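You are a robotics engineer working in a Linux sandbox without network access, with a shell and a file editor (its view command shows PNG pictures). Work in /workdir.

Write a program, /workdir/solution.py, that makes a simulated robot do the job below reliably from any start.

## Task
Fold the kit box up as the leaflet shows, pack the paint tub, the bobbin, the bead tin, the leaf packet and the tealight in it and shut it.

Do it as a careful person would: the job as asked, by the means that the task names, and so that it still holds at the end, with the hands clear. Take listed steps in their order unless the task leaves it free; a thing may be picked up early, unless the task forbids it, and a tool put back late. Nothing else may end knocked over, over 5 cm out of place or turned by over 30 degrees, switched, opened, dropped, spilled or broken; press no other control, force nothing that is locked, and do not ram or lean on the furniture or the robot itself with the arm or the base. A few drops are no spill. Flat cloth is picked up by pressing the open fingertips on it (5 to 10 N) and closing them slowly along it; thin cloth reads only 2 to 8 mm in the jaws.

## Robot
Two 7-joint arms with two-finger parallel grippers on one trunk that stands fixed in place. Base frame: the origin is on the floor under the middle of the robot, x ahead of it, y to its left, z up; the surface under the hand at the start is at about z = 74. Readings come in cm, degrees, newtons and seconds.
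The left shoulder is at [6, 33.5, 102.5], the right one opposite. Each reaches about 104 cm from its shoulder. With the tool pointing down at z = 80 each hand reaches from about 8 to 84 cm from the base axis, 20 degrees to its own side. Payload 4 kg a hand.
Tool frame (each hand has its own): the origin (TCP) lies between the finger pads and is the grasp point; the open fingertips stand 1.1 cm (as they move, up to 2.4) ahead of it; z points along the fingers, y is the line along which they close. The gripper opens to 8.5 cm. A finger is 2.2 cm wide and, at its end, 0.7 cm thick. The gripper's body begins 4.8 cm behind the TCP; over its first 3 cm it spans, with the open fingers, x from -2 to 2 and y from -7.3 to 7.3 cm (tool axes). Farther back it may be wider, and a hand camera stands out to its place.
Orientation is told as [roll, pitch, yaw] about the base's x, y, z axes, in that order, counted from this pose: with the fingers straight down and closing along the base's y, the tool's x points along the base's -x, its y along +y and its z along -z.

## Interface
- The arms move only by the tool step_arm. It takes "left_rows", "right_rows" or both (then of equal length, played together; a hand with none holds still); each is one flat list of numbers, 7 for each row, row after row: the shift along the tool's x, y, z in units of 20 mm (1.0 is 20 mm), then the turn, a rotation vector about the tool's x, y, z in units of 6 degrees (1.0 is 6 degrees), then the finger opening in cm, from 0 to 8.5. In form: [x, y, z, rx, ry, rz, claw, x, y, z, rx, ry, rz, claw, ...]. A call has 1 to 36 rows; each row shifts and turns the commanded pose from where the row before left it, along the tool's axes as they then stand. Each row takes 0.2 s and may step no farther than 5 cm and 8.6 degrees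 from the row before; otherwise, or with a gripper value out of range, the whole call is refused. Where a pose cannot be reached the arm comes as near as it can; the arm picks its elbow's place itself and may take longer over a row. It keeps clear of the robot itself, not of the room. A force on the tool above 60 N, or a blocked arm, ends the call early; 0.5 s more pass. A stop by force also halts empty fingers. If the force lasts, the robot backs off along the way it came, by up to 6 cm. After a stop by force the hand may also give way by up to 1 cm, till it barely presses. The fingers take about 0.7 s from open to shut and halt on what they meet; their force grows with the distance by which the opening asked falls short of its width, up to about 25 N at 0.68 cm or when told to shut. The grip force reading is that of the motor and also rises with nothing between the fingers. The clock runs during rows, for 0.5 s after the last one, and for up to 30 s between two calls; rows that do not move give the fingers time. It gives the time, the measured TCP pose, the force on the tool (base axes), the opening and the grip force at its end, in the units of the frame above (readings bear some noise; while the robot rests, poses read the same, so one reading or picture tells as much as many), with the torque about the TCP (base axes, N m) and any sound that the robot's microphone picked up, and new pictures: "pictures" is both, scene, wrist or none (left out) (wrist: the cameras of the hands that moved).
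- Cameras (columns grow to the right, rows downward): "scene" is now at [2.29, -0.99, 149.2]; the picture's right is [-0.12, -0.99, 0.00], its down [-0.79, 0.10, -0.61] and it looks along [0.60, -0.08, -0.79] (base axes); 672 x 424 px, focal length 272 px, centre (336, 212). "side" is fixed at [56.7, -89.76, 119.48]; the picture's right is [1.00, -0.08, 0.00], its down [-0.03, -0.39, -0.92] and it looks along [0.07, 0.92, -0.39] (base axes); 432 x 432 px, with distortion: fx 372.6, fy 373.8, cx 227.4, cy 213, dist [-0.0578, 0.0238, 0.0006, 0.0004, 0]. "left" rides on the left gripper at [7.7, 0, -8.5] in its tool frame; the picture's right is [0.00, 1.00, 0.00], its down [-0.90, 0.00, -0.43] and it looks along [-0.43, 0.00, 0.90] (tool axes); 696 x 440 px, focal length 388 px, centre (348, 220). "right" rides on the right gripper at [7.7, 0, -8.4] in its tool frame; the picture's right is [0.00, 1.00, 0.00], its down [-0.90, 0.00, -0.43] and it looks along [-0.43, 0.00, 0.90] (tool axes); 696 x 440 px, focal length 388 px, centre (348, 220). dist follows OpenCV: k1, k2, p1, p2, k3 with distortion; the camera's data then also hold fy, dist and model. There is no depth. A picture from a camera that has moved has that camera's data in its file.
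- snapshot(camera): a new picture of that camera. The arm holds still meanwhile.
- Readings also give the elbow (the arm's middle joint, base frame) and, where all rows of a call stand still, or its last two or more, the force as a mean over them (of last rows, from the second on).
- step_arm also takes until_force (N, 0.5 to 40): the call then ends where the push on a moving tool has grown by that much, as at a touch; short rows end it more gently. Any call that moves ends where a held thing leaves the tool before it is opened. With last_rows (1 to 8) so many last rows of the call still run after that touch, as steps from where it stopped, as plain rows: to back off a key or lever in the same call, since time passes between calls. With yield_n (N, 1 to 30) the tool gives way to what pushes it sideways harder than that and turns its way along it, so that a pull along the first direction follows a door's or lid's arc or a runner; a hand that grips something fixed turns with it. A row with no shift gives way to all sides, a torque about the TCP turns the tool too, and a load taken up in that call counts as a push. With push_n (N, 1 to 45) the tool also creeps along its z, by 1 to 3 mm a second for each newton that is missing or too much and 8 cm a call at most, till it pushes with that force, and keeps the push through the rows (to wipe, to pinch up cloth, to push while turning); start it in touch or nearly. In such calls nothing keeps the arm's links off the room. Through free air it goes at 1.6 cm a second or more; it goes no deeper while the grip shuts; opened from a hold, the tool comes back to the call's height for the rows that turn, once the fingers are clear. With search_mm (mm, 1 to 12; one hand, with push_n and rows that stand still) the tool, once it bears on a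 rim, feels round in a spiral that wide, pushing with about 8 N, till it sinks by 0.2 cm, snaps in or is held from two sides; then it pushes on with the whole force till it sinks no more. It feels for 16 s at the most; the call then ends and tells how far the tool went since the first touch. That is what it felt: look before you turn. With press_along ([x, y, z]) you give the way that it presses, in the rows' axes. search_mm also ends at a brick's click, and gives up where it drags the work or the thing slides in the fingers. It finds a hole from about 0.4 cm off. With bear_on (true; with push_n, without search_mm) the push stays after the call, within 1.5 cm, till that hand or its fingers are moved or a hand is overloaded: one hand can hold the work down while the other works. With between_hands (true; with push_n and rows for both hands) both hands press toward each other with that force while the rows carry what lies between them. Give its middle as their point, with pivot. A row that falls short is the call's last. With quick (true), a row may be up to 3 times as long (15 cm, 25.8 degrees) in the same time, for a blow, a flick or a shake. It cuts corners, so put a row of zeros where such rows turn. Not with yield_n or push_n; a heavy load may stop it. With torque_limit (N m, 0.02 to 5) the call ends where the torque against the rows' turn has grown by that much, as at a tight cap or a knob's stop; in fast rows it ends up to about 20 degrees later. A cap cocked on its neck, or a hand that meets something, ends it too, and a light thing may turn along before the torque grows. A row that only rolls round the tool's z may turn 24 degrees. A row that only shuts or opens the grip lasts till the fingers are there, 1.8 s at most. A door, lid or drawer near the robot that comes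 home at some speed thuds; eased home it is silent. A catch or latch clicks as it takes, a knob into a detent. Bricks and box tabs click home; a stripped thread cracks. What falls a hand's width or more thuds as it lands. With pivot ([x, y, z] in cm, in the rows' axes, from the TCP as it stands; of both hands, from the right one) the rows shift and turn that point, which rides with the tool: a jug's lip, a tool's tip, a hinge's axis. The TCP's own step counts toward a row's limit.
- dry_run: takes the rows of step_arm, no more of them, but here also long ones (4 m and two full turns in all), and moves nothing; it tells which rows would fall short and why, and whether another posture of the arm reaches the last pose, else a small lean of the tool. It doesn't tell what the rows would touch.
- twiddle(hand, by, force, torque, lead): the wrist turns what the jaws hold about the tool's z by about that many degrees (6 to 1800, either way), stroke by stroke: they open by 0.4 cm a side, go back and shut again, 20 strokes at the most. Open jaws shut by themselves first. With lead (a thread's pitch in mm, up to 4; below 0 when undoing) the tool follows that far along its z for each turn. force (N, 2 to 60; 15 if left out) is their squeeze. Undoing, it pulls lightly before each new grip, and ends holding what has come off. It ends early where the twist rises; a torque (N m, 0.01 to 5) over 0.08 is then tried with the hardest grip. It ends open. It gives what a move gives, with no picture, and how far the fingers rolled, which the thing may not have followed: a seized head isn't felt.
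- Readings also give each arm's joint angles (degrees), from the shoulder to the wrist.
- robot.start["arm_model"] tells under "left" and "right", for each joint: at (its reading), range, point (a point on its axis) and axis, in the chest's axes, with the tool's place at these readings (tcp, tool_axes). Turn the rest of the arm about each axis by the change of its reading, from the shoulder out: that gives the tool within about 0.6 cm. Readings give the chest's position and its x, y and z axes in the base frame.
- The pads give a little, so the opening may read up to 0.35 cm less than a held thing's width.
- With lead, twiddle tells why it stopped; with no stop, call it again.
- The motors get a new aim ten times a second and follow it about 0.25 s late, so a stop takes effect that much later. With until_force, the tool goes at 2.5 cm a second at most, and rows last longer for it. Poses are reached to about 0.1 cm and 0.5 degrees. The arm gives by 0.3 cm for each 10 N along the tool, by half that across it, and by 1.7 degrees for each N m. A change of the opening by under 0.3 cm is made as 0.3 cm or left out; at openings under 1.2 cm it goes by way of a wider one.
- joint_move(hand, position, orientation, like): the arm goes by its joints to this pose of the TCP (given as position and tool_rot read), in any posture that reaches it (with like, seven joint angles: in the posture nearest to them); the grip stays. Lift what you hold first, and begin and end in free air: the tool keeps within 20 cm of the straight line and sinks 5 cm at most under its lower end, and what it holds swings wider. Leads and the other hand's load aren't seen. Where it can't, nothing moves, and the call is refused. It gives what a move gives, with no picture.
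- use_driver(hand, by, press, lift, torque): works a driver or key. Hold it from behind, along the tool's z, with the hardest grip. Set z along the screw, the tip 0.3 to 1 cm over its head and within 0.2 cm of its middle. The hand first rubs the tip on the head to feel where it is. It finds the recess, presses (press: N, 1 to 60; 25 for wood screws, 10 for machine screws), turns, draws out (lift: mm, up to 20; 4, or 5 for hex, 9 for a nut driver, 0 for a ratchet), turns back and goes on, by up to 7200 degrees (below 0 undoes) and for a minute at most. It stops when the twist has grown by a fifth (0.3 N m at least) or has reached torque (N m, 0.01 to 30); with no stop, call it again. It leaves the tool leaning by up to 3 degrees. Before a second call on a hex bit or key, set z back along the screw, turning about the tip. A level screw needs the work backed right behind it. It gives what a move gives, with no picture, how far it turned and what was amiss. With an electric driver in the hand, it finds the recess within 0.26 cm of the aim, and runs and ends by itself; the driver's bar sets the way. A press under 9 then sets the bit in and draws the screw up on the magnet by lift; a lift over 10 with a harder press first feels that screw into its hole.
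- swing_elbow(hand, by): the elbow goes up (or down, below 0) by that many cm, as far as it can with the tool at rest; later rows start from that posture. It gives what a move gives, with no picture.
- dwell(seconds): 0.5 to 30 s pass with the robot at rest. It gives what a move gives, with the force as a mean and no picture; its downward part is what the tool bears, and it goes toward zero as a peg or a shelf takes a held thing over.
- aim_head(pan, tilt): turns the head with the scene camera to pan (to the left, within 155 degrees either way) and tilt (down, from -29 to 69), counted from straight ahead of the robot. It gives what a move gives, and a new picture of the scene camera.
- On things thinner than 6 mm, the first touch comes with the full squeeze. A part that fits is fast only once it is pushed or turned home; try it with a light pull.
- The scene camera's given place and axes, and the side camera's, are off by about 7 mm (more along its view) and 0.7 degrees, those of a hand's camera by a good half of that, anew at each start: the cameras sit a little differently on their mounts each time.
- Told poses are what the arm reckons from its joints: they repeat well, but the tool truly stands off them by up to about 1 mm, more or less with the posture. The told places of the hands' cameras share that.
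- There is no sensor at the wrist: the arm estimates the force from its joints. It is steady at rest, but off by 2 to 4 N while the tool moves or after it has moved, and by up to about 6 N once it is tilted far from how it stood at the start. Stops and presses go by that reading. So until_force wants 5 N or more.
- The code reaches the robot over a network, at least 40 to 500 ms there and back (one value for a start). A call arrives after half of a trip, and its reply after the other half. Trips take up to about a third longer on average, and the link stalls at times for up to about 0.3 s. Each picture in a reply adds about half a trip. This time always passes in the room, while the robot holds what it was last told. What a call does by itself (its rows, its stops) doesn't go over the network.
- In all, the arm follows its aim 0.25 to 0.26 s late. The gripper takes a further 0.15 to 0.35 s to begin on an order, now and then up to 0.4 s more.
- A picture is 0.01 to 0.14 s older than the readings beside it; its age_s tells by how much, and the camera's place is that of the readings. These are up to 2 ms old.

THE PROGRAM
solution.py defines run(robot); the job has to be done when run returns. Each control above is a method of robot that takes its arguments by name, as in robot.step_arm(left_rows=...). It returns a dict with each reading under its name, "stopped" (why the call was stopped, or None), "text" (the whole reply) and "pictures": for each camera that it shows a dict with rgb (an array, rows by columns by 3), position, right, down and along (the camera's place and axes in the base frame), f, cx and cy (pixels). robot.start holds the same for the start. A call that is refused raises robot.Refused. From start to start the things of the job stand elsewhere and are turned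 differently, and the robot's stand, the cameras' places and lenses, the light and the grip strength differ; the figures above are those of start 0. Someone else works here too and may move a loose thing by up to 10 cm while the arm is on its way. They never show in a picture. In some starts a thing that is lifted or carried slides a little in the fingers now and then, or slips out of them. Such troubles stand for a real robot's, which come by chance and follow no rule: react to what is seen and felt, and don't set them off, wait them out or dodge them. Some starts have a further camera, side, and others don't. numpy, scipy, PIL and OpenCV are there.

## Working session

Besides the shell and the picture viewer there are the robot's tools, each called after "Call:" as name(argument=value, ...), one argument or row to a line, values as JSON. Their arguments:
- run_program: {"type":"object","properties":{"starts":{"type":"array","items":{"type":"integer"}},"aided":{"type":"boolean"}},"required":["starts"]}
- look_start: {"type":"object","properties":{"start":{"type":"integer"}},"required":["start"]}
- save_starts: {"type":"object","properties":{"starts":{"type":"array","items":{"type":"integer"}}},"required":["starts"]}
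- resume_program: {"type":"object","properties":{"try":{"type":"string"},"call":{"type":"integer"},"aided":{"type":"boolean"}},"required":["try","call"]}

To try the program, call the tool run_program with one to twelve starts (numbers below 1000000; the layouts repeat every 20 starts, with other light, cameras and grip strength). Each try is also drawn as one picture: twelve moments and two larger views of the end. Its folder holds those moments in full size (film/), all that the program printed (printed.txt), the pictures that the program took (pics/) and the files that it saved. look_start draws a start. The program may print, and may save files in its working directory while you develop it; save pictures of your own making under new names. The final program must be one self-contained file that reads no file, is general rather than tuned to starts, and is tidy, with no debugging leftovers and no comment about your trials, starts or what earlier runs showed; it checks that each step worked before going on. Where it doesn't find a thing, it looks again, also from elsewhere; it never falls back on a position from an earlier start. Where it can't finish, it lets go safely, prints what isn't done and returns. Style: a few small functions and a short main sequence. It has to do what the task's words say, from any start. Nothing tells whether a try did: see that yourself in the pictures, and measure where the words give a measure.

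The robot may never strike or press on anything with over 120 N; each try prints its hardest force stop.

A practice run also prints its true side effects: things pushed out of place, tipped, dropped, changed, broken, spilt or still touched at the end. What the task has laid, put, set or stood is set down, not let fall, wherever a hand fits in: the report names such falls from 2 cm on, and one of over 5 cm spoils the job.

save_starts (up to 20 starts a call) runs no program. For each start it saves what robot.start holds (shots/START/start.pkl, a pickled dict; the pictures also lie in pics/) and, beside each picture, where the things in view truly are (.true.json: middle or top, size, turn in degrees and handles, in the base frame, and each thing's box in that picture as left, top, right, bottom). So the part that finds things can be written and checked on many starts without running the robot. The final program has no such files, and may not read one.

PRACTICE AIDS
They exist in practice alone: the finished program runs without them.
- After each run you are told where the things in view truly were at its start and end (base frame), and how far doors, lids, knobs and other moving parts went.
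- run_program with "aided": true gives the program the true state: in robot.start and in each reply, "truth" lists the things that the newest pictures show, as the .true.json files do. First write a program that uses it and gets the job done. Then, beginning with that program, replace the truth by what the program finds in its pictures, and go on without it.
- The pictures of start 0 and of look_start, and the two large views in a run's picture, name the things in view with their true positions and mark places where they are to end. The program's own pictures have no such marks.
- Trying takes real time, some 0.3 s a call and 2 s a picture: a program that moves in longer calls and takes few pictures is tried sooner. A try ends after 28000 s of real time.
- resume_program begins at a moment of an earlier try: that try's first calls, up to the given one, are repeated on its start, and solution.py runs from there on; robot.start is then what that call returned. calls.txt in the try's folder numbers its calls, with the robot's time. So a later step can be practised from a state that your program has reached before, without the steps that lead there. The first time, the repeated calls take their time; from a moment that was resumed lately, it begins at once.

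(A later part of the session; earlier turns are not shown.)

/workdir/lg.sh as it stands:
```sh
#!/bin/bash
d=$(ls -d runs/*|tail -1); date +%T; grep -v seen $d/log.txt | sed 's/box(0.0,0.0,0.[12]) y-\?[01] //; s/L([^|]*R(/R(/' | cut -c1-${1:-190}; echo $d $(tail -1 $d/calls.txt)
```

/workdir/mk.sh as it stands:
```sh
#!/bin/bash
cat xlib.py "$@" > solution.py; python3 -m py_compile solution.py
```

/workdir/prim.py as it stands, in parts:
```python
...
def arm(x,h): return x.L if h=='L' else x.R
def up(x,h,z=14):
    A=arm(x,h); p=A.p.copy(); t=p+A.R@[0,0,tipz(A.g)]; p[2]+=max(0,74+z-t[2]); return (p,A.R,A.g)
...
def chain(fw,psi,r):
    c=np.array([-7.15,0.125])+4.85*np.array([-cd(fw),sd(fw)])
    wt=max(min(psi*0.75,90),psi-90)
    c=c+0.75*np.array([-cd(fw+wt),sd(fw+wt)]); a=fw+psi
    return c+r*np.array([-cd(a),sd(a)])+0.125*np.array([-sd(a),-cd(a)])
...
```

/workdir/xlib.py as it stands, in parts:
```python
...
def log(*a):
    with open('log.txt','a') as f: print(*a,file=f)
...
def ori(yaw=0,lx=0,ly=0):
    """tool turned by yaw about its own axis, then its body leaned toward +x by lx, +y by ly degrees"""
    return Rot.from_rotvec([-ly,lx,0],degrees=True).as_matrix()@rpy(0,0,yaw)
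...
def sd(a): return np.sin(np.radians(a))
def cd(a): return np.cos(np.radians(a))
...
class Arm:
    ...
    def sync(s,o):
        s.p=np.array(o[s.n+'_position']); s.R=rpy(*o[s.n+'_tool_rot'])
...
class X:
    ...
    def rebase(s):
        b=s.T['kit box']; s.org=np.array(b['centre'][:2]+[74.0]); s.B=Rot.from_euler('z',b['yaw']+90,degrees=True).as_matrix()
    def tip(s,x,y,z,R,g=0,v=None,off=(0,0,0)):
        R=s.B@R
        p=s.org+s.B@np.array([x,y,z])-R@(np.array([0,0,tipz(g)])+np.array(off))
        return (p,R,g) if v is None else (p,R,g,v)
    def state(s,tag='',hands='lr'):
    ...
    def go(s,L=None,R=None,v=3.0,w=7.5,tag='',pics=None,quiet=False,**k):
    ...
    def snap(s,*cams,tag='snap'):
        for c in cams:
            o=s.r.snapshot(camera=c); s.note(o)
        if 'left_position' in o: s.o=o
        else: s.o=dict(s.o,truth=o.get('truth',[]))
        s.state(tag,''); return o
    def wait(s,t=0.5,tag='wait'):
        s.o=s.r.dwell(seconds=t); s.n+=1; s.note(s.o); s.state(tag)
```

View /workdir/v/a.png

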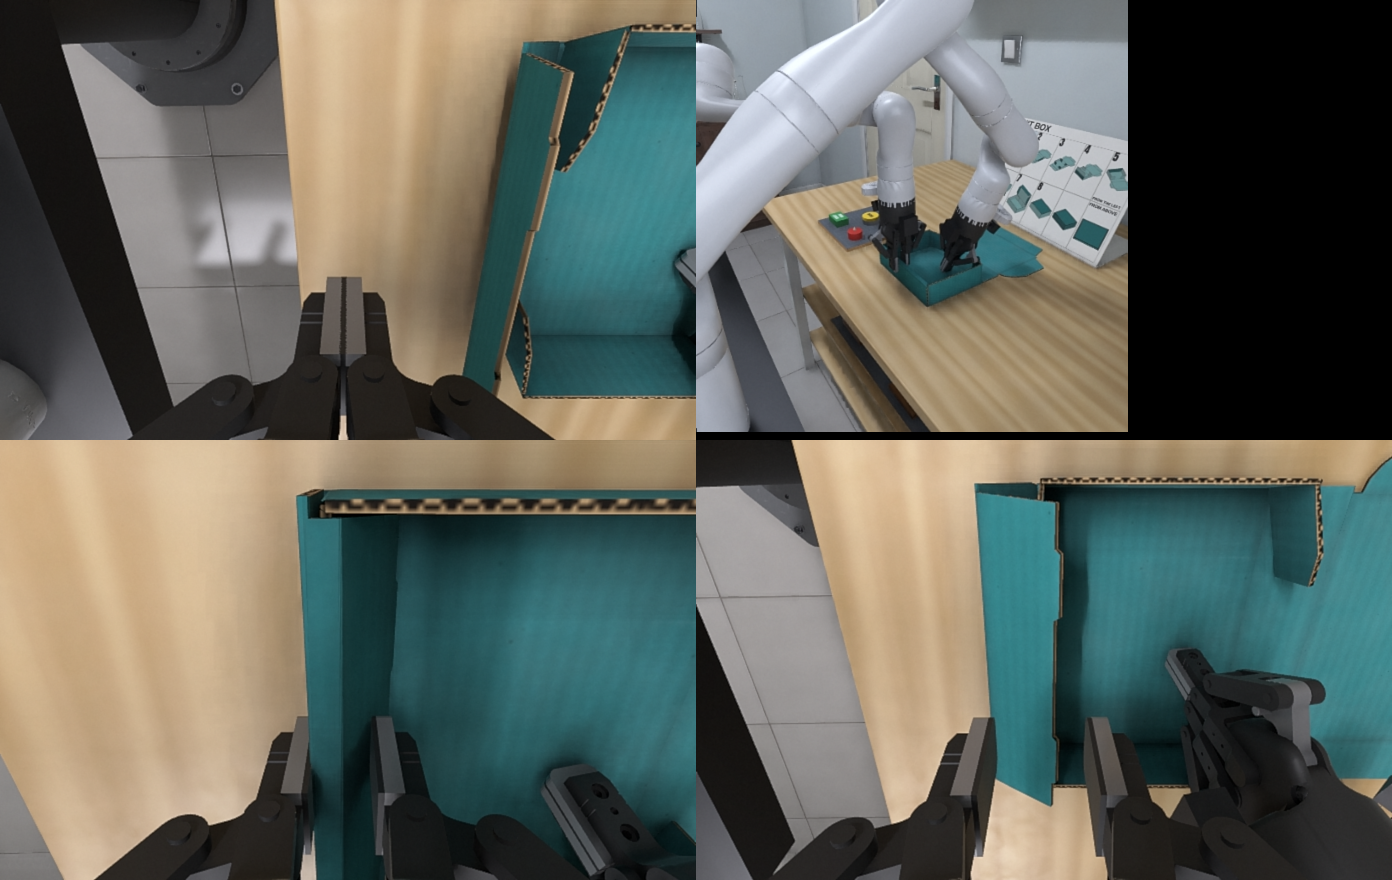

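```bash
cd /workdir; sed -n '97,105p' runs/032_start9/calls.txt; cat > e16.py <<'EOF'
def run(robot):
    x=X(robot); T=x.tip; x.rebase(); Y=2; x.R.yaw=-180; x.L.yaw=270; x.state('start')
    def P(z,g,t=0,gg=None): 
        R=ori(270,-t); return x.tip(-7.3,Y,z,R,g,None,(0,-(gg or max(g,1.0))/2,0))
    x.go(L=[P(2.3,2.8)]*3,tag='open')
    x.go(L=[P(0.5,2.8)],v=0.3,tag='down')
    for g in (2.2,1.6,0): x.go(L=[P(0.6,g,0,max(g,1.8))]*3,tag=f'g{g}')
    x.wait(2)
    for t in (4,8,12): x.go(L=[P(0.6,0,t,1.5)]*3,tag=f't{t}')
    x.snap('left')
    x.go(L=[(x.L.p,x.L.R,3)]*3,tag='open'); x.go(L=up(x,'L',15),pics='wrist',tag='up'); x.wait(2)
EOF
./mk.sh prim.py e16.py
```

```text
97 262.3 s step_arm
98 264.3 s step_arm
99 265.7 s step_arm
100 267.1 s step_arm
101 267.5 s snapshot
102 268.0 s snapshot
103 270.4 s step_arm
104 272.9 s step_arm
105 275.9 s dwell
```

Call:
resume_program(
  try="032_start9",
  call=97,
  aided=true,
)

```text
start 9: the program crashed; ended at 282 s after 11 calls; force stops 0; side effects: kit box is still touched; picture: runs/033_start9/film.png
truly, at the start (base frame, cm): kit box middle [52.5, -18.0, 74.1], turned -90.0 degrees; paint tub middle [61.0, 16.0, 76.4], turned -90.0 degrees; kit box inside top [52.7, -18.0, 74.3], turned -90.0 degrees; bobbin middle [61.0, 6.0, 76.1], turned -90.0 degrees; bead tin middle [53.5, 11.0, 76.0], turned -90.0 degrees; leaf packet middle [46.0, 16.0, 75.9], turned -90.0 degrees; tealight middle [46.0, 5.5, 76.4], turned -90.0 degrees; kit box right side middle [52.5, -30.1, 74.1], turned to 0.0 degrees (shut 90.0, open 0.0); kit box right front ear middle [42.8, -30.1, 74.1], turned to -0.0 degrees (shut 90.0, open 0.0); goods work board middle [53.5, 11.0, 74.4], turned -90.0 degrees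; kit box front wall middle [42.9, -18.0, 74.1], turned to -0.0 degrees (shut 90.0, open 0.0); kit box wall top middle [40.1, -18.0, 74.1], turned to -0.0 degrees (shut 90.0, open 0.0); kit box inner wall middle [37.4, -18.0, 74.1], turned to -0.0 degrees (shut 90.0, open 0.0); kit box right back ear middle [62.1, -30.1, 74.1], turned to 0.0 degrees (shut 90.0, open 0.0); kit box back wall middle [62.2, -18.0, 74.1], turned to -0.0 degrees (shut 90.0, open 0.0); kit box left side middle [52.5, -5.9, 74.1], turned to 0.0 degrees (shut 90.0, open 0.0)
truly, at the end (base frame, cm): kit box middle [52.8, -18.1, 74.1], turned -91.0 degrees; paint tub middle [61.0, 16.0, 76.4], turned -90.0 degrees; kit box inside top [53.0, -18.1, 74.3], turned -91.0 degrees; bobbin middle [61.0, 6.0, 76.1], turned -90.0 degrees; bead tin middle [53.5, 11.0, 76.0], turned -90.0 degrees; leaf packet middle [46.0, 16.0, 75.9], turned -90.0 degrees; tealight middle [46.0, 5.5, 76.4], turned -90.0 degrees; kit box front wall middle [45.6, -18.0, 76.6], turned to 89.4 degrees (shut 90.0, open 0.0); kit box inner wall middle [46.5, -18.0, 76.9], turned to 104.3 degrees (shut 90.0, open 0.0); kit box wall top middle [45.9, -18.0, 79.2], turned to 70.3 degrees (shut 90.0, open 0.0); kit box left front ear middle [46.1, -11.3, 76.6], turned to 89.6 degrees (shut 90.0, open 0.0); kit box right back ear middle [60.5, -25.4, 76.6], turned to 67.3 degrees (shut 90.0, open 0.0); kit box back wall middle [62.4, -18.3, 74.1], turned to 0.0 degrees (shut 90.0, open 0.0); kit box right side middle [52.6, -27.8, 76.6], turned to 90.4 degrees (shut 90.0, open 0.0); kit box right front ear middle [45.8, -24.7, 76.6], turned to 89.6 degrees (shut 90.0, open 0.0); kit box left back ear middle [60.6, -11.3, 76.6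], turned to 72.7 degrees (shut 90.0, open 0.0)
truly, parts that move: kit box right side turns from 90 (shut) to 0 (open) degrees: 0 at the start, 0 to 90.5 on the way, 90.4 at the end; kit box right front ear turns from 90 (shut) to 0 (open) degrees: -0 at the start, -0 to 98.9 on the way, 89.6 at the end; kit box front wall turns from 90 (shut) to 0 (open) degrees: -0 at the start, -0 to 91.5 on the way, 89.4 at the end; kit box wall top turns from 90 (shut) to 0 (open) degrees: -0 at the start, -0 to 98.5 on the way, 70.3 at the end; kit box inner wall turns from 90 (shut) to 0 (open) degrees: -0 at the start, -0 to 104.8 on the way, 104.3 at the end; kit box right back ear turns from 90 (shut) to 0 (open) degrees: 0 at the start, 0 to 67.3 on the way, 67.3 at the end; kit box back wall turns from 90 (shut) to 0 (open) degrees: -0 at the start, -0 to -0 on the way, 0 at the end; kit box left side turns from 90 (shut) to 0 (open) degrees: 0 at the start, 0 to 90.4 on the way, 89.9 at the end
unreachable open
```

```bash
cd /workdir; ./lg.sh
```

```text
07:18:05
[start] #0 R(3.04,-1.56,0.45) F(0.0,-1.3,23.0) | RS=90 LFE=90 RFE=90 LBE=73 RBE=67 FW=90 WT=98 IW=58  
[open] #1 L(-5.81,2.15,2.18) e(0.1,0.2,-0.2) F(0.7,0.1,2.6) g3.8 | LS=90 FW=88 WT=93 IW=44  
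[down] #2 L(-5.96,1.98,1.22) e(-0.1,-0.0,0.7) F(2.4,-1.1,0.6) g2.84 | FW=90 WT=97 IW=55 stopped in row 5 (left hand): the held thing left the tool; the comman 
[g2.2] #3 L(-6.22,1.94,0.99) e(-0.0,-0.1,0.4) F(0.5,0.4,7.1) g2.4 | WT=96 IW=63  
[g1.6] #4 L(-6.38,1.95,1.01) e(-0.0,-0.1,0.4) F(-0.8,1.4,6.9) g2.08 | WT=86 IW=78  
[g0] #5 L(-6.40,1.95,1.01) e(-0.0,-0.1,0.4) F(-0.9,1.7,6.9) g2.0 | WT=83 IW=82  
[wait] #6 R(3.05,-1.55,0.45) F(0.3,-1.3,23.0) | WT=82 IW=84  
[t4] #7 L(-6.59,1.94,1.04) e(-0.0,-0.1,0.4) F(-2.3,2.0,7.6) g1.48 | WT=73 IW=99  
[t8] #8 L(-6.69,1.93,1.03) e(-0.1,-0.1,0.4) F(0.0,-1.0,6.3) g1.32 | WT=70 IW=105  
[t12] #9 L(-6.57,1.92,1.04) e(0.1,-0.1,0.3) F(3.9,-2.3,4.3) g1.56 | IW=103  
[snap] #9 |   
[open] #10 L(-6.66,1.89,1.14) e(0.0,-0.1,0.4) F(0.5,-0.7,0.0) g3.0 | IW=104  ["left hand out of reach, approached as far as the arm can: row 1 (row 1: the arm can't take that pose from this 
runs/033_start9 108 282.1 s step_arm
```

```bash
cd /workdir
cat >> prim.py <<'EOF'
def roll2(x,h,Y,yaw,r0=3.9,r1=2.6,t0=5):
    sg=np.sign(ori(yaw)[0,1]); g0=-6.47+r0+7.35
    def P(c,g,o=0,t=t0): return x.tip(c[0],Y,c[1],ori(yaw,-t),g,None,(0,sg*(g/2+o),0))
    x.go(**{h:[P((-15,11),g0),P((-15,11),g0),P((-14,7.5),g0,0.7)]},quiet=True)
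    x.go(**{h:[P(chain(a,35,2.9),g0,0.7) for a in range(45,96,5)]},v=1,tag='up90')
    x.go(**{h:[P(chain(92,q,np.interp(q,[40,90],[2.9,r0+0.6])),g0,0.7) for q in range(40,91,5)]},v=0.5,tag='roll90')
    def C(th):
        r=np.interp(th,[0,90],[r1,r0]); c=np.array([-6.47+r*sd(th)+0.125*cd(th),5.29-r*cd(th)+0.125*sd(th)])
        return P(c,c[0]+7.35,0,np.interp(th,[20,60],[0,t0]))
    for th in (80,70,60,50,40,30,20,10,0):
        x.go(**{h:[C(th+5),C(th),C(th)]},v=0.5,tag=f'th{th}')
    p=C(0)
    x.go(**{h:[(p[0],p[1],0)]*3},tag='shut')
    x.go(**{h:[(p[0]-[0,0,1.5],p[1],0)]},v=0.2,tag='down')
EOF
cat > e17.py <<'EOF'
def run(robot):
    x=X(robot); T=x.tip; x.rebase(); Y=2; x.R.yaw=-180; x.L.yaw=270
    roll2(x,'L',Y,270); x.snap('left')
    x.L.sync(x.o);x.go(L=[(x.L.p,x.L.R,3)]*3,tag='open'); x.go(L=up(x,'L',15),pics='wrist',tag='up'); x.wait(2)
EOF
./mk.sh prim.py e17.py
```

```text
(no output)
```

Call:
resume_program(
  try="032_start9",
  call=86,
  aided=true,
)

```text
start 9: the program ran to its end; ended at 288 s after 18 calls; force stops 0; side effects: kit box is still touched; kit box inner is still touched; picture: runs/034_start9/film.png
truly, at the start (base frame, cm): kit box middle [52.5, -18.0, 74.1], turned -90.0 degrees; paint tub middle [61.0, 16.0, 76.4], turned -90.0 degrees; kit box inside top [52.7, -18.0, 74.3], turned -90.0 degrees; bobbin middle [61.0, 6.0, 76.1], turned -90.0 degrees; bead tin middle [53.5, 11.0, 76.0], turned -90.0 degrees; leaf packet middle [46.0, 16.0, 75.9], turned -90.0 degrees; tealight middle [46.0, 5.5, 76.4], turned -90.0 degrees; kit box right side middle [52.5, -30.1, 74.1], turned to 0.0 degrees (shut 90.0, open 0.0); kit box right front ear middle [42.8, -30.1, 74.1], turned to -0.0 degrees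 (shut 90.0, open 0.0); goods work board middle [53.5, 11.0, 74.4], turned -90.0 degrees; kit box front wall middle [42.9, -18.0, 74.1], turned to -0.0 degrees (shut 90.0, open 0.0); kit box wall top middle [40.1, -18.0, 74.1], turned to -0.0 degrees (shut 90.0, open 0.0); kit box inner wall middle [37.4, -18.0, 74.1], turned to -0.0 degrees (shut 90.0, open 0.0); kit box right back ear middle [62.1, -30.1, 74.1], turned to 0.0 degrees (shut 90.0, open 0.0); kit box back wall middle [62.2, -18.0, 74.1], turned to -0.0 degrees (shut 90.0, open 0.0); kit box left side middle [52.5, -5.9, 74.1], turned to 0.0 degrees (shut 90.0, open 0.0)
truly, at the end (base frame, cm): kit box middle [52.8, -18.1, 74.1], turned -91.0 degrees; paint tub middle [61.0, 16.0, 76.4], turned -90.0 degrees; kit box inside top [53.0, -18.1, 74.3], turned -91.0 degrees; bobbin middle [61.0, 6.0, 76.1], turned -90.0 degrees; bead tin middle [53.5, 11.0, 76.0], turned -90.0 degrees; leaf packet middle [46.0, 16.0, 75.9], turned -90.0 degrees; tealight middle [46.0, 5.5, 76.4], turned -90.0 degrees; kit box inner wall middle [46.8, -18.0, 80.4], turned to 7.4 degrees (shut 90.0, open 0.0); kit box wall top middle [44.5, -18.0, 79.0], turned to 70.7 degrees (shut 90.0, open 0.0); kit box right back ear middle [60.6, -25.4, 76.6], turned to 67.3 degrees (shut 90.0, open 0.0); kit box back wall middle [62.4, -18.3, 74.1], turned to 0.0 degrees (shut 90.0, open 0.0); kit box front wall middle [44.9, -18.0, 76.5], turned to 72.5 degrees (shut 90.0, open 0.0); kit box right side middle [52.6, -27.8, 76.6], turned to 89.5 degrees (shut 90.0, open 0.0); kit box left front ear middle [46.0, -11.1, 76.8], turned to 87.5 degrees (shut 90.0, open 0.0); kit box left back ear middle [60.6, -11.1, 76.8], turned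 to 72.7 degrees (shut 90.0, open 0.0); kit box right front ear middle [45.8, -24.7, 76.6], turned to 88.5 degrees (shut 90.0, open 0.0)
truly, parts that move: kit box right side turns from 90 (shut) to 0 (open) degrees: 0 at the start, 0 to 90.7 on the way, 89.5 at the end; kit box right front ear turns from 90 (shut) to 0 (open) degrees: -0 at the start, -0 to 149.8 on the way, 88.5 at the end; kit box front wall turns from 90 (shut) to 0 (open) degrees: -0 at the start, -0 to 106.5 on the way, 72.5 at the end; kit box wall top turns from 90 (shut) to 0 (open) degrees: -0 at the start, -0 to 87.2 on the way, 70.7 at the end; kit box inner wall turns from 90 (shut) to 0 (open) degrees: -0 at the start, -0 to 15.6 on the way, 7.4 at the end; kit box right back ear turns from 90 (shut) to 0 (open) degrees: 0 at the start, 0 to 67.3 on the way, 67.3 at the end; kit box back wall turns from 90 (shut) to 0 (open) degrees: -0 at the start, -0 to -0 on the way, 0 at the end; kit box left side turns from 90 (shut) to 0 (open) degrees: 0 at the start, 0 to 91.1 on the way, 91.1 at the end
```

```bash
cd /workdir; ./lg.sh
```

```text
07:21:59
[up90] #2 L(-7.69,2.00,7.67) F(-2.9,-0.9,1.0) g4.8 | RS=81 LFE=95 RFE=94 LBE=73 RBE=67 FW=90 WT=38 IW=5  
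[roll90] #3 L(-4.75,2.04,5.44) e(0.1,0.0,0.5) F(-1.5,-0.3,8.7) g5.0 | RS=82 LFE=99 RFE=99 FW=91 WT=55 IW=16  
[th80] #4 L(-4.83,2.01,5.41) e(0.2,0.0,0.8) F(-1.5,0.8,13.8) g4.8 | IW=15  
[th70] #5 L(-5.06,2.03,5.31) e(0.1,0.0,1.3) F(-4.8,4.2,21.9) g4.76 | WT=57  
[th60] #6 L(-5.49,2.03,4.97) e(-0.1,0.0,1.4) F(-9.2,6.1,24.0) g4.28 | LFE=121 RFE=125 FW=94 WT=67 IW=11  
[th50] #7 L(-5.63,2.00,4.89) e(-0.0,0.0,1.7) F(-9.5,6.0,28.2) g4.16 | RS=81 LFE=123 RFE=127 IW=10  
[th40] #8 L(-5.88,1.99,4.73) e(-0.0,-0.0,1.8) F(-10.3,5.6,28.4) g3.72 | LFE=129 RFE=140 FW=96 IW=6 box(0.0,-0.1,0.1) y-1  
[th30] #9 L(-5.67,1.99,4.25) e(0.4,-0.0,1.5) F(-1.5,1.4,21.7) g3.44 | LS=66 RS=66 LFE=150 RFE=150 FW=106 WT=55 IW=5 box(0.0,-0.1,0.1) y-1  
[th20] #10 L(-5.89,1.95,3.89) e(0.4,-0.1,1.2) F(-3.3,0.2,4.4) g2.52 | LS=67 RS=68 LFE=131 RFE=131 FW=101 WT=50 IW=6 box(0.0,-0.1,0.1) y-1 stopped in row 3 (left hand): the held thing left th
[th10] #11 L(-5.94,1.93,3.87) e(0.6,-0.1,1.2) F(2.8,0.7,19.5) g2.52 | WT=52 IW=5 box(0.0,-0.1,0.1) y-1  
[th0] #12 L(-6.29,1.94,3.92) e(0.5,-0.0,1.2) F(1.6,1.6,20.6) g2.52 | LFE=126 RFE=125 FW=97 WT=56 box(0.0,-0.1,0.1) y-1  
[shut] #13 L(-6.31,1.94,3.93) e(0.5,-0.0,1.2) F(0.8,2.0,20.6) g2.52 | RS=69  
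[down] #14 L(-6.44,1.90,2.06) e(0.4,-0.1,0.7) F(1.9,0.7,15.3) g3.52 | LS=91 RS=91 LFE=112 RFE=109 FW=88 WT=87 IW=11  
[snap] #14 |   
[open] #15 L(-6.47,1.92,2.13) F(1.1,-0.2,4.1) g3.48 | LFE=91 RFE=90  
[up] #16 L(-6.85,1.96,7.11) e(-0.4,0.1,-7.9) F(-0.5,-1.5,1.1) g3.52 | LFE=87 RFE=88 FW=64 WT=51 IW=4 stopped in row 3 (left hand): the held thing left the tool; the comman 
[wait] #17 R(3.05,-1.55,0.45) F(-0.1,-1.2,24.8) | RS=90 LFE=88 FW=72 WT=71 IW=7  
runs/034_start9 104 287.6 s dwell
```

```bash
cd /workdir; python3 - <<'EOF'
s=open('prim.py').read()
s=s.replace("g0=-6.47+r0+7.35","g0=-6.47+r0+7.95").replace("return P(c,c[0]+7.35,0,","return P(c,c[0]+np.interp(th,[40,70],[7.35,7.95]),0,")
open('prim.py','w').write(s)
EOF
./mk.sh prim.py e17.py
```

```text
(no output)
```

Call:
resume_program(
  try="032_start9",
  call=86,
  aided=true,
)

```text
start 9: the program ran to its end; ended at 280 s after 18 calls; force stops 0; side effects: kit box is still touched; picture: runs/035_start9/film.png
truly, at the start (base frame, cm): kit box middle [52.5, -18.0, 74.1], turned -90.0 degrees; paint tub middle [61.0, 16.0, 76.4], turned -90.0 degrees; kit box inside top [52.7, -18.0, 74.3], turned -90.0 degrees; bobbin middle [61.0, 6.0, 76.1], turned -90.0 degrees; bead tin middle [53.5, 11.0, 76.0], turned -90.0 degrees; leaf packet middle [46.0, 16.0, 75.9], turned -90.0 degrees; tealight middle [46.0, 5.5, 76.4], turned -90.0 degrees; kit box right side middle [52.5, -30.1, 74.1], turned to 0.0 degrees (shut 90.0, open 0.0); kit box right front ear middle [42.8, -30.1, 74.1], turned to -0.0 degrees (shut 90.0, open 0.0); goods work board middle [53.5, 11.0, 74.4], turned -90.0 degrees; kit box front wall middle [42.9, -18.0, 74.1], turned to -0.0 degrees (shut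 90.0, open 0.0); kit box wall top middle [40.1, -18.0, 74.1], turned to -0.0 degrees (shut 90.0, open 0.0); kit box inner wall middle [37.4, -18.0, 74.1], turned to -0.0 degrees (shut 90.0, open 0.0); kit box right back ear middle [62.1, -30.1, 74.1], turned to 0.0 degrees (shut 90.0, open 0.0); kit box back wall middle [62.2, -18.0, 74.1], turned to -0.0 degrees (shut 90.0, open 0.0); kit box left side middle [52.5, -5.9, 74.1], turned to 0.0 degrees (shut 90.0, open 0.0)
truly, at the end (base frame, cm): kit box middle [52.8, -18.1, 74.1], turned -91.0 degrees; paint tub middle [61.0, 16.0, 76.4], turned -90.0 degrees; kit box inside top [53.0, -18.1, 74.3], turned -91.0 degrees; bobbin middle [61.0, 6.0, 76.1], turned -90.0 degrees; bead tin middle [53.5, 11.0, 76.0], turned -90.0 degrees; leaf packet middle [46.0, 16.0, 75.9], turned -90.0 degrees; tealight middle [46.0, 5.5, 76.4], turned -90.0 degrees; kit box right back ear middle [60.6, -25.4, 76.6], turned to 67.3 degrees (shut 90.0, open 0.0); kit box back wall middle [62.4, -18.3, 74.1], turned to 0.0 degrees (shut 90.0, open 0.0); kit box right side middle [52.6, -27.8, 76.6], turned to 89.2 degrees (shut 90.0, open 0.0); kit box inner wall middle [44.8, -18.0, 80.1], turned to 34.6 degrees (shut 90.0, open 0.0); kit box left back ear middle [60.6, -11.1, 76.8], turned to 72.7 degrees (shut 90.0, open 0.0); kit box right front ear middle [45.7, -24.8, 76.6], turned to 86.7 degrees (shut 90.0, open 0.0); kit box wall top middle [42.7, -17.9, 78.3], turned to 57.3 degrees (shut 90.0, open 0.0); kit box front wall middle [44.1, -18.0, 76.1], turned to 51.6 degrees (shut 90.0, open 0.0); kit box left side middle [53.0, -8.3, 76.6], turned to 86.4 degrees (shut 90.0, open 0.0)
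truly, parts that move: kit box right side turns from 90 (shut) to 0 (open) degrees: 0 at the start, 0 to 90.5 on the way, 89.2 at the end; kit box right front ear turns from 90 (shut) to 0 (open) degrees: -0 at the start, -0 to 98.4 on the way, 86.7 at the end; kit box front wall turns from 90 (shut) to 0 (open) degrees: -0 at the start, -0 to 91 on the way, 51.6 at the end; kit box wall top turns from 90 (shut) to 0 (open) degrees: -0 at the start, -0 to 98.3 on the way, 57.3 at the end; kit box inner wall turns from 90 (shut) to 0 (open) degrees: -0 at the start, -0 to 61.7 on the way, 34.6 at the end; kit box right back ear turns from 90 (shut) to 0 (open) degrees: 0 at the start, 0 to 67.3 on the way, 67.3 at the end; kit box back wall turns from 90 (shut) to 0 (open) degrees: -0 at the start, -0 to -0 on the way, 0 at the end; kit box left side turns from 90 (shut) to 0 (open) degrees: 0 at the start, 0 to 90.4 on the way, 86.4 at the end
```

```bash
cd /workdir; ./lg.sh
```

```text
07:24:28
[up90] #2 L(-7.99,1.99,7.64) F(-3.1,-1.7,0.8) g5.4 | RS=81 LFE=95 RFE=94 LBE=73 RBE=67 FW=90 WT=38 IW=5  
[roll90] #3 L(-4.97,2.01,5.29) e(0.2,0.0,0.3) F(-0.5,-1.7,6.4) g5.76 | RS=83 LFE=98 RFE=98 FW=91 WT=58 IW=15  
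[th80] #4 L(-5.14,2.03,4.94) e(0.2,0.0,0.3) F(-0.7,-2.2,6.1) g5.56 | LS=85 RS=85 LFE=96 RFE=95 FW=89 WT=68  
[th70] #5 L(-5.30,2.04,4.29) e(0.2,0.0,0.3) F(-0.8,-1.4,5.8) g5.28 | LS=88 RS=88 FW=90 WT=80  
[th60] #6 L(-5.42,2.04,3.80) e(0.1,0.0,0.3) F(-2.3,-0.4,6.1) g4.48 | LS=90 RS=90 LFE=94 RFE=94 FW=91 WT=92 IW=14  
[th50] #7 L(-5.56,2.03,3.54) e(0.1,0.0,0.4) F(-2.0,0.0,7.1) g3.76 | LFE=93 RFE=93 WT=98 IW=17  
[th40] #8 L(-5.77,1.99,3.28) e(0.1,-0.0,0.4) F(-3.8,0.4,7.3) g3.12 | LFE=91 RFE=91 IW=26  
[th30] #9 L(-6.04,1.98,3.04) e(0.1,-0.0,0.3) F(-2.7,0.0,0.7) g2.64 | LFE=90 RFE=90 IW=37 stopped in row 3 (left hand): the held thing left the tool; the comman 
[th20] #10 L(-6.29,2.01,3.02) e(0.1,0.0,0.4) F(-2.5,1.4,6.2) g2.12 | IW=48  
[th10] #11 L(-6.52,1.98,3.00) e(0.1,-0.0,0.4) F(-1.1,1.0,7.4) g1.68 | IW=59  
[th0] #12 L(-6.60,1.97,3.03) e(0.2,-0.0,0.3) F(1.1,-1.3,6.0) g1.64 | FW=89 IW=61  
[shut] #13 L(-6.62,1.97,3.03) e(0.2,-0.0,0.3) F(0.5,-0.9,6.0) g1.64 |   
[down] #14 L(-6.63,1.97,3.03) e(0.2,-0.0,1.8) F(-7.1,6.1,29.0) g1.64 |   
[snap] #14 |   
[open] #15 L(-6.54,2.00,3.33) F(-0.2,-0.3,3.6) g3.04 | FW=88 WT=90 IW=47  
[up] #16 L(-6.77,1.88,13.09) e(-0.1,-0.1,-1.9) F(-0.5,-0.2,1.1) g3.0 | LS=86 RFE=87 FW=52 WT=57 IW=35  
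[wait] #17 R(3.05,-1.55,0.45) F(-0.2,-1.3,24.8) |   
runs/035_start9 104 279.9 s dwell
```

```bash
cd /workdir; cat >> prim.py <<'EOF'
def roll3(x,h,Y,yaw,g0=4.3):
    sg=np.sign(ori(yaw)[0,1])
    def P(c,g=g0,o=0,t=0): return x.tip(c[0],Y,c[1],ori(yaw,-t),g,None,(0,sg*(g/2+o),0))
    x.go(**{h:[P((-15,11)),P((-15,11)),P((-14,7.5),o=0.7)]},quiet=True)
    x.go(**{h:[P(chain(a,35,2.9),o=0.7) for a in range(45,96,5)]+[P(chain(92,q,np.interp(q,[40,90],[2.9,3.7])),o=0.7) for q in range(40,91,5)]},v=1,tag='roll90')
    x.go(**{h:[P((-3.6,4.0))]},v=0.3,tag='z4')
    x.go(**{h:[P((-3.4,2.0))]},v=0.3,tag='z2')
    x.go(**{h:[P((-3.2,0.3))]},v=0.3,tag='z0')
    for g in (3.6,3.0,2.5,2.0,1.5,1.0,0):
        x.go(**{h:[P((-7.35+max(g,1.0)/2+g/2,np.interp(g,[1,3],[0.45,0.3])),g)]*3},tag=f'g{g}')
EOF
cat > e17.py <<'EOF'
def run(robot):
    x=X(robot); T=x.tip; x.rebase(); Y=1.5; x.R.yaw=-180; x.L.yaw=270
    roll3(x,'L',Y,270); x.wait(2); x.snap('left')
    x.L.sync(x.o);x.go(L=[(x.L.p,x.L.R,3)]*3,tag='open'); x.go(L=up(x,'L',15),pics='wrist',tag='up'); x.wait(2)
EOF
./mk.sh prim.py e17.py
```

```text
(no output)
```

Call:
resume_program(
  try="032_start9",
  call=86,
  aided=true,
)

```text
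start 9: the program ran to its end; ended at 279 s after 17 calls; force stops 0; side effects: kit box is still touched; picture: runs/036_start9/film.png
truly, at the start (base frame, cm): kit box middle [52.5, -18.0, 74.1], turned -90.0 degrees; paint tub middle [61.0, 16.0, 76.4], turned -90.0 degrees; kit box inside top [52.7, -18.0, 74.3], turned -90.0 degrees; bobbin middle [61.0, 6.0, 76.1], turned -90.0 degrees; bead tin middle [53.5, 11.0, 76.0], turned -90.0 degrees; leaf packet middle [46.0, 16.0, 75.9], turned -90.0 degrees; tealight middle [46.0, 5.5, 76.4], turned -90.0 degrees; kit box right side middle [52.5, -30.1, 74.1], turned to 0.0 degrees (shut 90.0, open 0.0); kit box right front ear middle [42.8, -30.1, 74.1], turned to -0.0 degrees (shut 90.0, open 0.0); goods work board middle [53.5, 11.0, 74.4], turned -90.0 degrees; kit box front wall middle [42.9, -18.0, 74.1], turned to -0.0 degrees (shut 90.0, open 0.0); kit box wall top middle [40.1, -18.0, 74.1], turned to -0.0 degrees (shut 90.0, open 0.0); kit box inner wall middle [37.4, -18.0, 74.1], turned to -0.0 degrees (shut 90.0, open 0.0); kit box right back ear middle [62.1, -30.1, 74.1], turned to 0.0 degrees (shut 90.0, open 0.0); kit box back wall middle [62.2, -18.0, 74.1], turned to -0.0 degrees (shut 90.0, open 0.0); kit box left side middle [52.5, -5.9, 74.1], turned to 0.0 degrees (shut 90.0, open 0.0)
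truly, at the end (base frame, cm): kit box middle [52.8, -18.1, 74.1], turned -91.0 degrees; paint tub middle [61.0, 16.0, 76.4], turned -90.0 degrees; kit box inside top [53.0, -18.1, 74.3], turned -91.0 degrees; bobbin middle [61.0, 6.0, 76.1], turned -90.0 degrees; bead tin middle [53.5, 11.0, 76.0], turned -90.0 degrees; leaf packet middle [46.0, 16.0, 75.9], turned -90.0 degrees; tealight middle [46.0, 5.5, 76.4], turned -90.0 degrees; kit box right back ear middle [60.5, -25.4, 76.6], turned to 67.3 degrees (shut 90.0, open 0.0); kit box back wall middle [62.4, -18.3, 74.2], turned to 0.0 degrees (shut 90.0, open 0.0); kit box right side middle [52.6, -27.8, 76.6], turned to 89.3 degrees (shut 90.0, open 0.0); kit box left back ear middle [60.6, -11.1, 76.8], turned to 72.7 degrees (shut 90.0, open 0.0); kit box inner wall middle [45.0, -18.0, 79.7], turned to 43.6 degrees (shut 90.0, open 0.0); kit box right front ear middle [45.7, -24.7, 76.6], turned to 86.7 degrees (shut 90.0, open 0.0); kit box front wall middle [44.1, -18.0, 76.1], turned to 51.6 degrees (shut 90.0, open 0.0); kit box left side middle [53.0, -8.3, 76.6], turned to 86.4 degrees (shut 90.0, open 0.0); kit box wall top middle [42.7, -17.9, 78.3], turned to 57.3 degrees (shut 90.0, open 0.0)
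truly, parts that move: kit box right side turns from 90 (shut) to 0 (open) degrees: 0 at the start, 0 to 90.6 on the way, 89.3 at the end; kit box right front ear turns from 90 (shut) to 0 (open) degrees: -0 at the start, -0 to 98.7 on the way, 86.7 at the end; kit box front wall turns from 90 (shut) to 0 (open) degrees: -0 at the start, -0 to 91.1 on the way, 51.6 at the end; kit box wall top turns from 90 (shut) to 0 (open) degrees: -0 at the start, -0 to 98.4 on the way, 57.3 at the end; kit box inner wall turns from 90 (shut) to 0 (open) degrees: -0 at the start, -0 to 76.2 on the way, 43.6 at the end; kit box right back ear turns from 90 (shut) to 0 (open) degrees: 0 at the start, 0 to 67.3 on the way, 67.3 at the end; kit box back wall turns from 90 (shut) to 0 (open) degrees: -0 at the start, -0 to -0 on the way, 0 at the end; kit box left side turns from 90 (shut) to 0 (open) degrees: 0 at the start, 0 to 90.6 on the way, 86.4 at the end
```

```bash
cd /workdir; ./lg.sh
```

```text
07:26:59
[roll90] #2 L(-5.27,1.54,5.63) e(0.1,0.0,0.4) F(0.7,-0.3,7.6) g4.48 | RS=84 LFE=99 RFE=99 LBE=73 RBE=67 FW=91 WT=64 IW=16  
[z4] #3 L(-5.59,1.54,4.30) e(0.2,0.0,0.3) F(1.0,-0.8,5.0) g4.4 | RS=89 LFE=94 RFE=94 WT=88 IW=15  
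[z2] #4 L(-5.36,1.53,2.45) e(0.2,0.0,0.4) F(1.8,-0.8,6.9) g4.52 | LS=90 RS=91 LFE=92 RFE=92 WT=98 IW=31  
[z0] #5 L(-5.38,1.54,2.04) e(-0.0,0.0,1.7) F(-4.0,0.0,2.9) g4.48 | LFE=90 RFE=90 IW=39 stopped in row 2 (left hand): the held thing left the tool; the comman 
[g3.6] #6 L(-5.63,1.39,1.04) e(-0.1,-0.1,0.7) F(-4.3,1.8,12.9) g4.16 | IW=58  
[g3.0] #7 L(-5.66,1.39,1.04) e(0.2,-0.1,0.6) F(-0.7,-0.3,10.6) g4.12 | FW=90  
[g2.5] #8 L(-5.69,1.39,1.03) e(0.4,-0.1,0.5) F(2.1,-0.8,8.5) g4.04 | IW=60  
[g2.0] #9 L(-5.79,1.42,1.18) e(0.5,-0.1,0.7) F(4.2,-1.3,9.1) g3.84 | FW=89 IW=61  
[g1.5] #10 L(-6.00,1.41,1.52) e(0.6,-0.1,1.0) F(2.0,1.0,15.4) g3.28 | WT=97  
[g1.0] #11 L(-6.37,1.42,1.22) e(0.4,-0.1,0.8) F(1.1,0.0,12.0) g2.12 | WT=90 IW=73  
[g0] #12 L(-6.39,1.42,1.22) e(0.4,-0.1,0.8) F(0.7,0.1,12.1) g2.12 | IW=74  
[wait] #13 R(3.04,-1.53,0.45) F(0.1,-1.3,23.0) | WT=88 IW=76  
[snap] #13 |   
[open] #14 L(-6.33,1.47,1.34) F(0.6,0.2,2.7) g3.08 | WT=85 IW=70  
[up] #15 L(-6.52,1.52,14.17) e(-0.1,0.1,-0.8) F(-0.5,-0.6,-0.4) g3.04 | LS=86 RS=89 RFE=87 FW=52 WT=57 IW=44  
[wait] #16 R(3.04,-1.53,0.45) F(-0.2,-1.3,23.3) |   
runs/036_start9 103 279.0 s dwell
```

```bash
cd /workdir; ls runs/036_start9/pics | tail -5; python3 -c "
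from PIL import Image
import glob
f=sorted(glob.glob('runs/036_start9/pics/*left.png'))[-2]; print(f)
im=Image.open(f).crop((198,190,498,440)).resize((900,750),Image.LANCZOS); im.save('v/a.png')"
```

```text
133_left.json
133_left.png
135_left.json
135_left.png
runs/036_start9/pics/133_left.png
```

View /workdir/v/a.png

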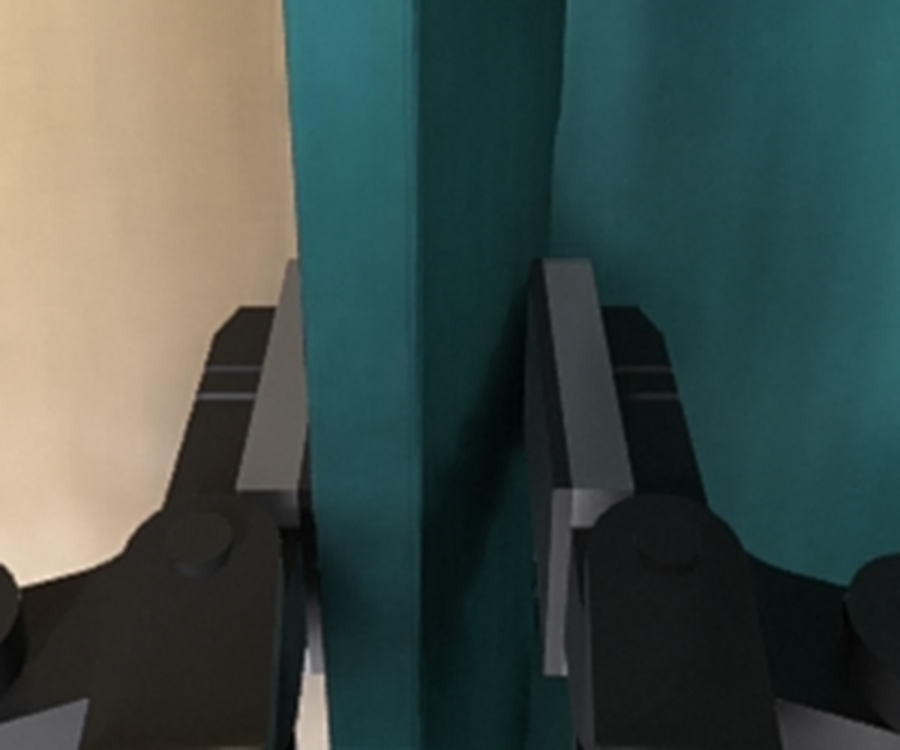

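```bash
cd /workdir; cat >> prim.py <<'EOF'
def roll4(x,h,Y,yaw,r=4.0):
    sg=np.sign(ori(yaw)[0,1]); g0=-6.45+r+7.95
    def P(c,g,o=0,t=0): return x.tip(c[0],Y,c[1],ori(yaw,-t),g,None,(0,sg*(g/2+o),0))
    x.go(**{h:[P((-15,11),g0),P((-15,11),g0),P((-14,7.5),g0,0.7)]},quiet=True)
    x.go(**{h:[P(chain(a,35,2.9),g0,0.7) for a in range(45,96,5)]+[P(chain(92,q,np.interp(q,[40,85],[2.9,r+0.6])),g0,0.7) for q in range(40,86,5)]},v=1,tag='roll90')
    def C(th):
        c=np.array([-6.42+r*sd(th)+0.125*cd(th),np.interp(th,[50,90],[4.75,5.1])-r*cd(th)+0.125*sd(th)])
        return P(c,c[0]+np.interp(th,[40,70],[7.35,7.95]))
    x.go(**{h:[C(th) for th in range(88,50,-4)]},v=0.5,tag='th52')
    x.go(**{h:[C(th) for th in range(48,19,-4)]},v=0.5,tag='th20')
    def W(t,gg): return x.tip(-7.3,Y,4.9-r+0.3,ori(yaw,-t),0,None,(0,-sg*gg/2,0))
    x.go(**{h:[W(0,2.0)]*3},tag='shut')
    for i in range(3):
        for t in (6,-3):
            g=x.o[arm(x,h).n+'_grip_width']; x.go(**{h:[W(t,g)]*2},w=1.5,tag=f't{t}')
EOF
sed -i 's/roll3/roll4/' e17.py; ./mk.sh prim.py e17.py
```

```text
(no output)
```

Call:
resume_program(
  try="032_start9",
  call=86,
  aided=true,
)

```text
start 9: the program ran to its end; ended at 284 s after 16 calls; force stops 0; side effects: kit box is still touched; picture: runs/037_start9/film.png
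truly, at the start (base frame, cm): kit box middle [52.5, -18.0, 74.1], turned -90.0 degrees; paint tub middle [61.0, 16.0, 76.4], turned -90.0 degrees; kit box inside top [52.7, -18.0, 74.3], turned -90.0 degrees; bobbin middle [61.0, 6.0, 76.1], turned -90.0 degrees; bead tin middle [53.5, 11.0, 76.0], turned -90.0 degrees; leaf packet middle [46.0, 16.0, 75.9], turned -90.0 degrees; tealight middle [46.0, 5.5, 76.4], turned -90.0 degrees; kit box right side middle [52.5, -30.1, 74.1], turned to 0.0 degrees (shut 90.0, open 0.0); kit box right front ear middle [42.8, -30.1, 74.1], turned to -0.0 degrees (shut 90.0, open 0.0); goods work board middle [53.5, 11.0, 74.4], turned -90.0 degrees; kit box front wall middle [42.9, -18.0, 74.1], turned to -0.0 degrees (shut 90.0, open 0.0); kit box wall top middle [40.1, -18.0, 74.1], turned to -0.0 degrees (shut 90.0, open 0.0); kit box inner wall middle [37.4, -18.0, 74.1], turned to -0.0 degrees (shut 90.0, open 0.0); kit box right back ear middle [62.1, -30.1, 74.1], turned to 0.0 degrees (shut 90.0, open 0.0); kit box back wall middle [62.2, -18.0, 74.1], turned to -0.0 degrees (shut 90.0, open 0.0); kit box left side middle [52.5, -5.9, 74.1], turned to 0.0 degrees (shut 90.0, open 0.0)
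truly, at the end (base frame, cm): kit box middle [52.9, -18.1, 74.1], turned -91.0 degrees; paint tub middle [61.0, 16.0, 76.4], turned -90.0 degrees; kit box inside top [53.1, -18.1, 74.3], turned -91.0 degrees; bobbin middle [61.0, 6.0, 76.1], turned -90.0 degrees; bead tin middle [53.5, 11.0, 76.0], turned -90.0 degrees; leaf packet middle [46.0, 16.0, 75.9], turned -90.0 degrees; tealight middle [46.0, 5.5, 76.4], turned -90.0 degrees; kit box right back ear middle [60.6, -25.4, 76.6], turned to 67.3 degrees (shut 90.0, open 0.0); kit box back wall middle [62.5, -18.3, 74.1], turned to 0.0 degrees (shut 90.0, open 0.0); kit box right side middle [52.7, -27.7, 76.6], turned to 90.2 degrees (shut 90.0, open 0.0); kit box left back ear middle [60.7, -11.2, 76.6], turned to 72.7 degrees (shut 90.0, open 0.0); kit box inner wall middle [46.4, -18.0, 76.8], turned to 101.4 degrees (shut 90.0, open 0.0); kit box wall top middle [46.1, -18.0, 79.1], turned to 77.6 degrees (shut 90.0, open 0.0); kit box front wall middle [45.7, -17.9, 76.6], turned to 89.6 degrees (shut 90.0, open 0.0); kit box right front ear middle [45.9, -24.7, 76.6], turned to 89.6 degrees (shut 90.0, open 0.0); kit box left side middle [53.1, -8.4, 76.6], turned to 89.3 degrees (shut 90.0, open 0.0)
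truly, parts that move: kit box right side turns from 90 (shut) to 0 (open) degrees: 0 at the start, 0 to 90.4 on the way, 90.2 at the end; kit box right front ear turns from 90 (shut) to 0 (open) degrees: -0 at the start, -0 to 98.8 on the way, 89.6 at the end; kit box front wall turns from 90 (shut) to 0 (open) degrees: -0 at the start, -0 to 91.5 on the way, 89.6 at the end; kit box wall top turns from 90 (shut) to 0 (open) degrees: -0 at the start, -0 to 97.4 on the way, 77.6 at the end; kit box inner wall turns from 90 (shut) to 0 (open) degrees: -0 at the start, -0 to 109.2 on the way, 101.4 at the end; kit box right back ear turns from 90 (shut) to 0 (open) degrees: 0 at the start, 0 to 67.3 on the way, 67.3 at the end; kit box back wall turns from 90 (shut) to 0 (open) degrees: -0 at the start, -0 to -0 on the way, 0 at the end; kit box left side turns from 90 (shut) to 0 (open) degrees: 0 at the start, 0 to 90.3 on the way, 89.3 at the end
```

```bash
cd /workdir; ./lg.sh
```

```text
07:29:47
[roll90] #2 L(-5.08,1.48,5.99) e(0.1,-0.0,0.3) F(-1.3,-0.9,5.5) g5.8 | RS=81 LFE=99 RFE=99 LBE=73 RBE=67 FW=92 WT=50 IW=17  
[th52] #3 L(-5.25,1.48,2.89) e(0.1,-0.0,0.5) F(-1.7,-1.4,4.4) g4.56 | LS=90 RS=90 LFE=91 RFE=92 FW=90 WT=97 IW=24 stopped in row 11 (left hand): the held thing left the tool; the comma 
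[th20] #4 L(-6.19,1.41,1.13) F(-3.0,-0.6,4.8) g2.44 | LFE=90 RFE=90 IW=61  
[shut] #5 L(-6.30,1.44,1.16) F(-2.8,-3.2,2.4) g2.2 | FW=89 WT=91 IW=70  
[t6] #6 L(-6.60,1.42,1.22) e(-0.4,-0.1,-0.1) F(-8.1,0.0,4.7) g1.48 | WT=73 IW=98  
[t-3] #7 L(-6.59,1.48,1.20) F(-5.6,-0.2,4.6) g1.48 | RFE=91 FW=90 WT=70 IW=102 box(0.1,0.0,0.1) y-1  
[t6] #8 L(-6.75,1.45,1.22) F(0.4,-3.9,2.7) g1.12 | RFE=90 WT=70 IW=109 box(0.1,0.0,0.1) y-1  
[t-3] #9 L(-6.86,1.49,1.20) F(-5.2,1.0,4.8) g1.0 | WT=72 IW=108 box(0.1,0.0,0.1) y-1  
[t6] #10 L(-6.73,1.46,1.17) F(5.0,-4.0,0.7) g1.16 | WT=70 box(0.1,0.0,0.1) y-1  
[t-3] #11 L(-6.84,1.50,1.11) F(-5.7,0.5,2.8) g1.0 | WT=78 IW=103 box(0.1,0.0,0.1) y-1  
[wait] #12 R(3.12,-1.55,0.45) F(1.5,-1.2,24.1) |  box(0.1,0.0,0.1) y-1  
[snap] #12 |  box(0.1,0.0,0.1) y-1  
[open] #13 L(-6.83,1.50,1.16) F(-0.5,0.1,0.3) g3.04 | FW=90 IW=102 box(0.1,0.0,0.1) y-1  
[up] #14 L(-6.53,1.42,14.79) e(0.3,-0.1,-0.2) F(-0.3,-0.3,0.8) g3.04 | LS=89 box(0.1,0.0,0.1) y-1  
[wait] #15 R(3.13,-1.53,0.48) F(1.3,-1.2,24.3) |  box(0.1,0.0,0.1) y-1  
runs/037_start9 102 283.3 s dwell
```

```bash
cd /workdir
cat > e18.py <<'EOF'
def run(robot):
    x=X(robot); T=x.tip; x.rebase(); Y=1.5; x.R.yaw=-180; x.L.yaw=270; R=ori(270)
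    x.go(L=[T(-6.3,Y,8,R),T(-6.3,Y,8,R),T(-6.3,Y,5.8,R)],quiet=True)
    for z in (5.0,4.6,4.2,3.8): x.go(L=T(-6.3,Y,z,R),v=0.2,tag=f'z{z}')
    log(x.o['text'][-600:])
    x.go(L=T(-6.3,Y,12,R),pics='wrist',tag='up'); x.wait(3)
EOF
./mk.sh prim.py e18.py
```

```text
(no output)
```

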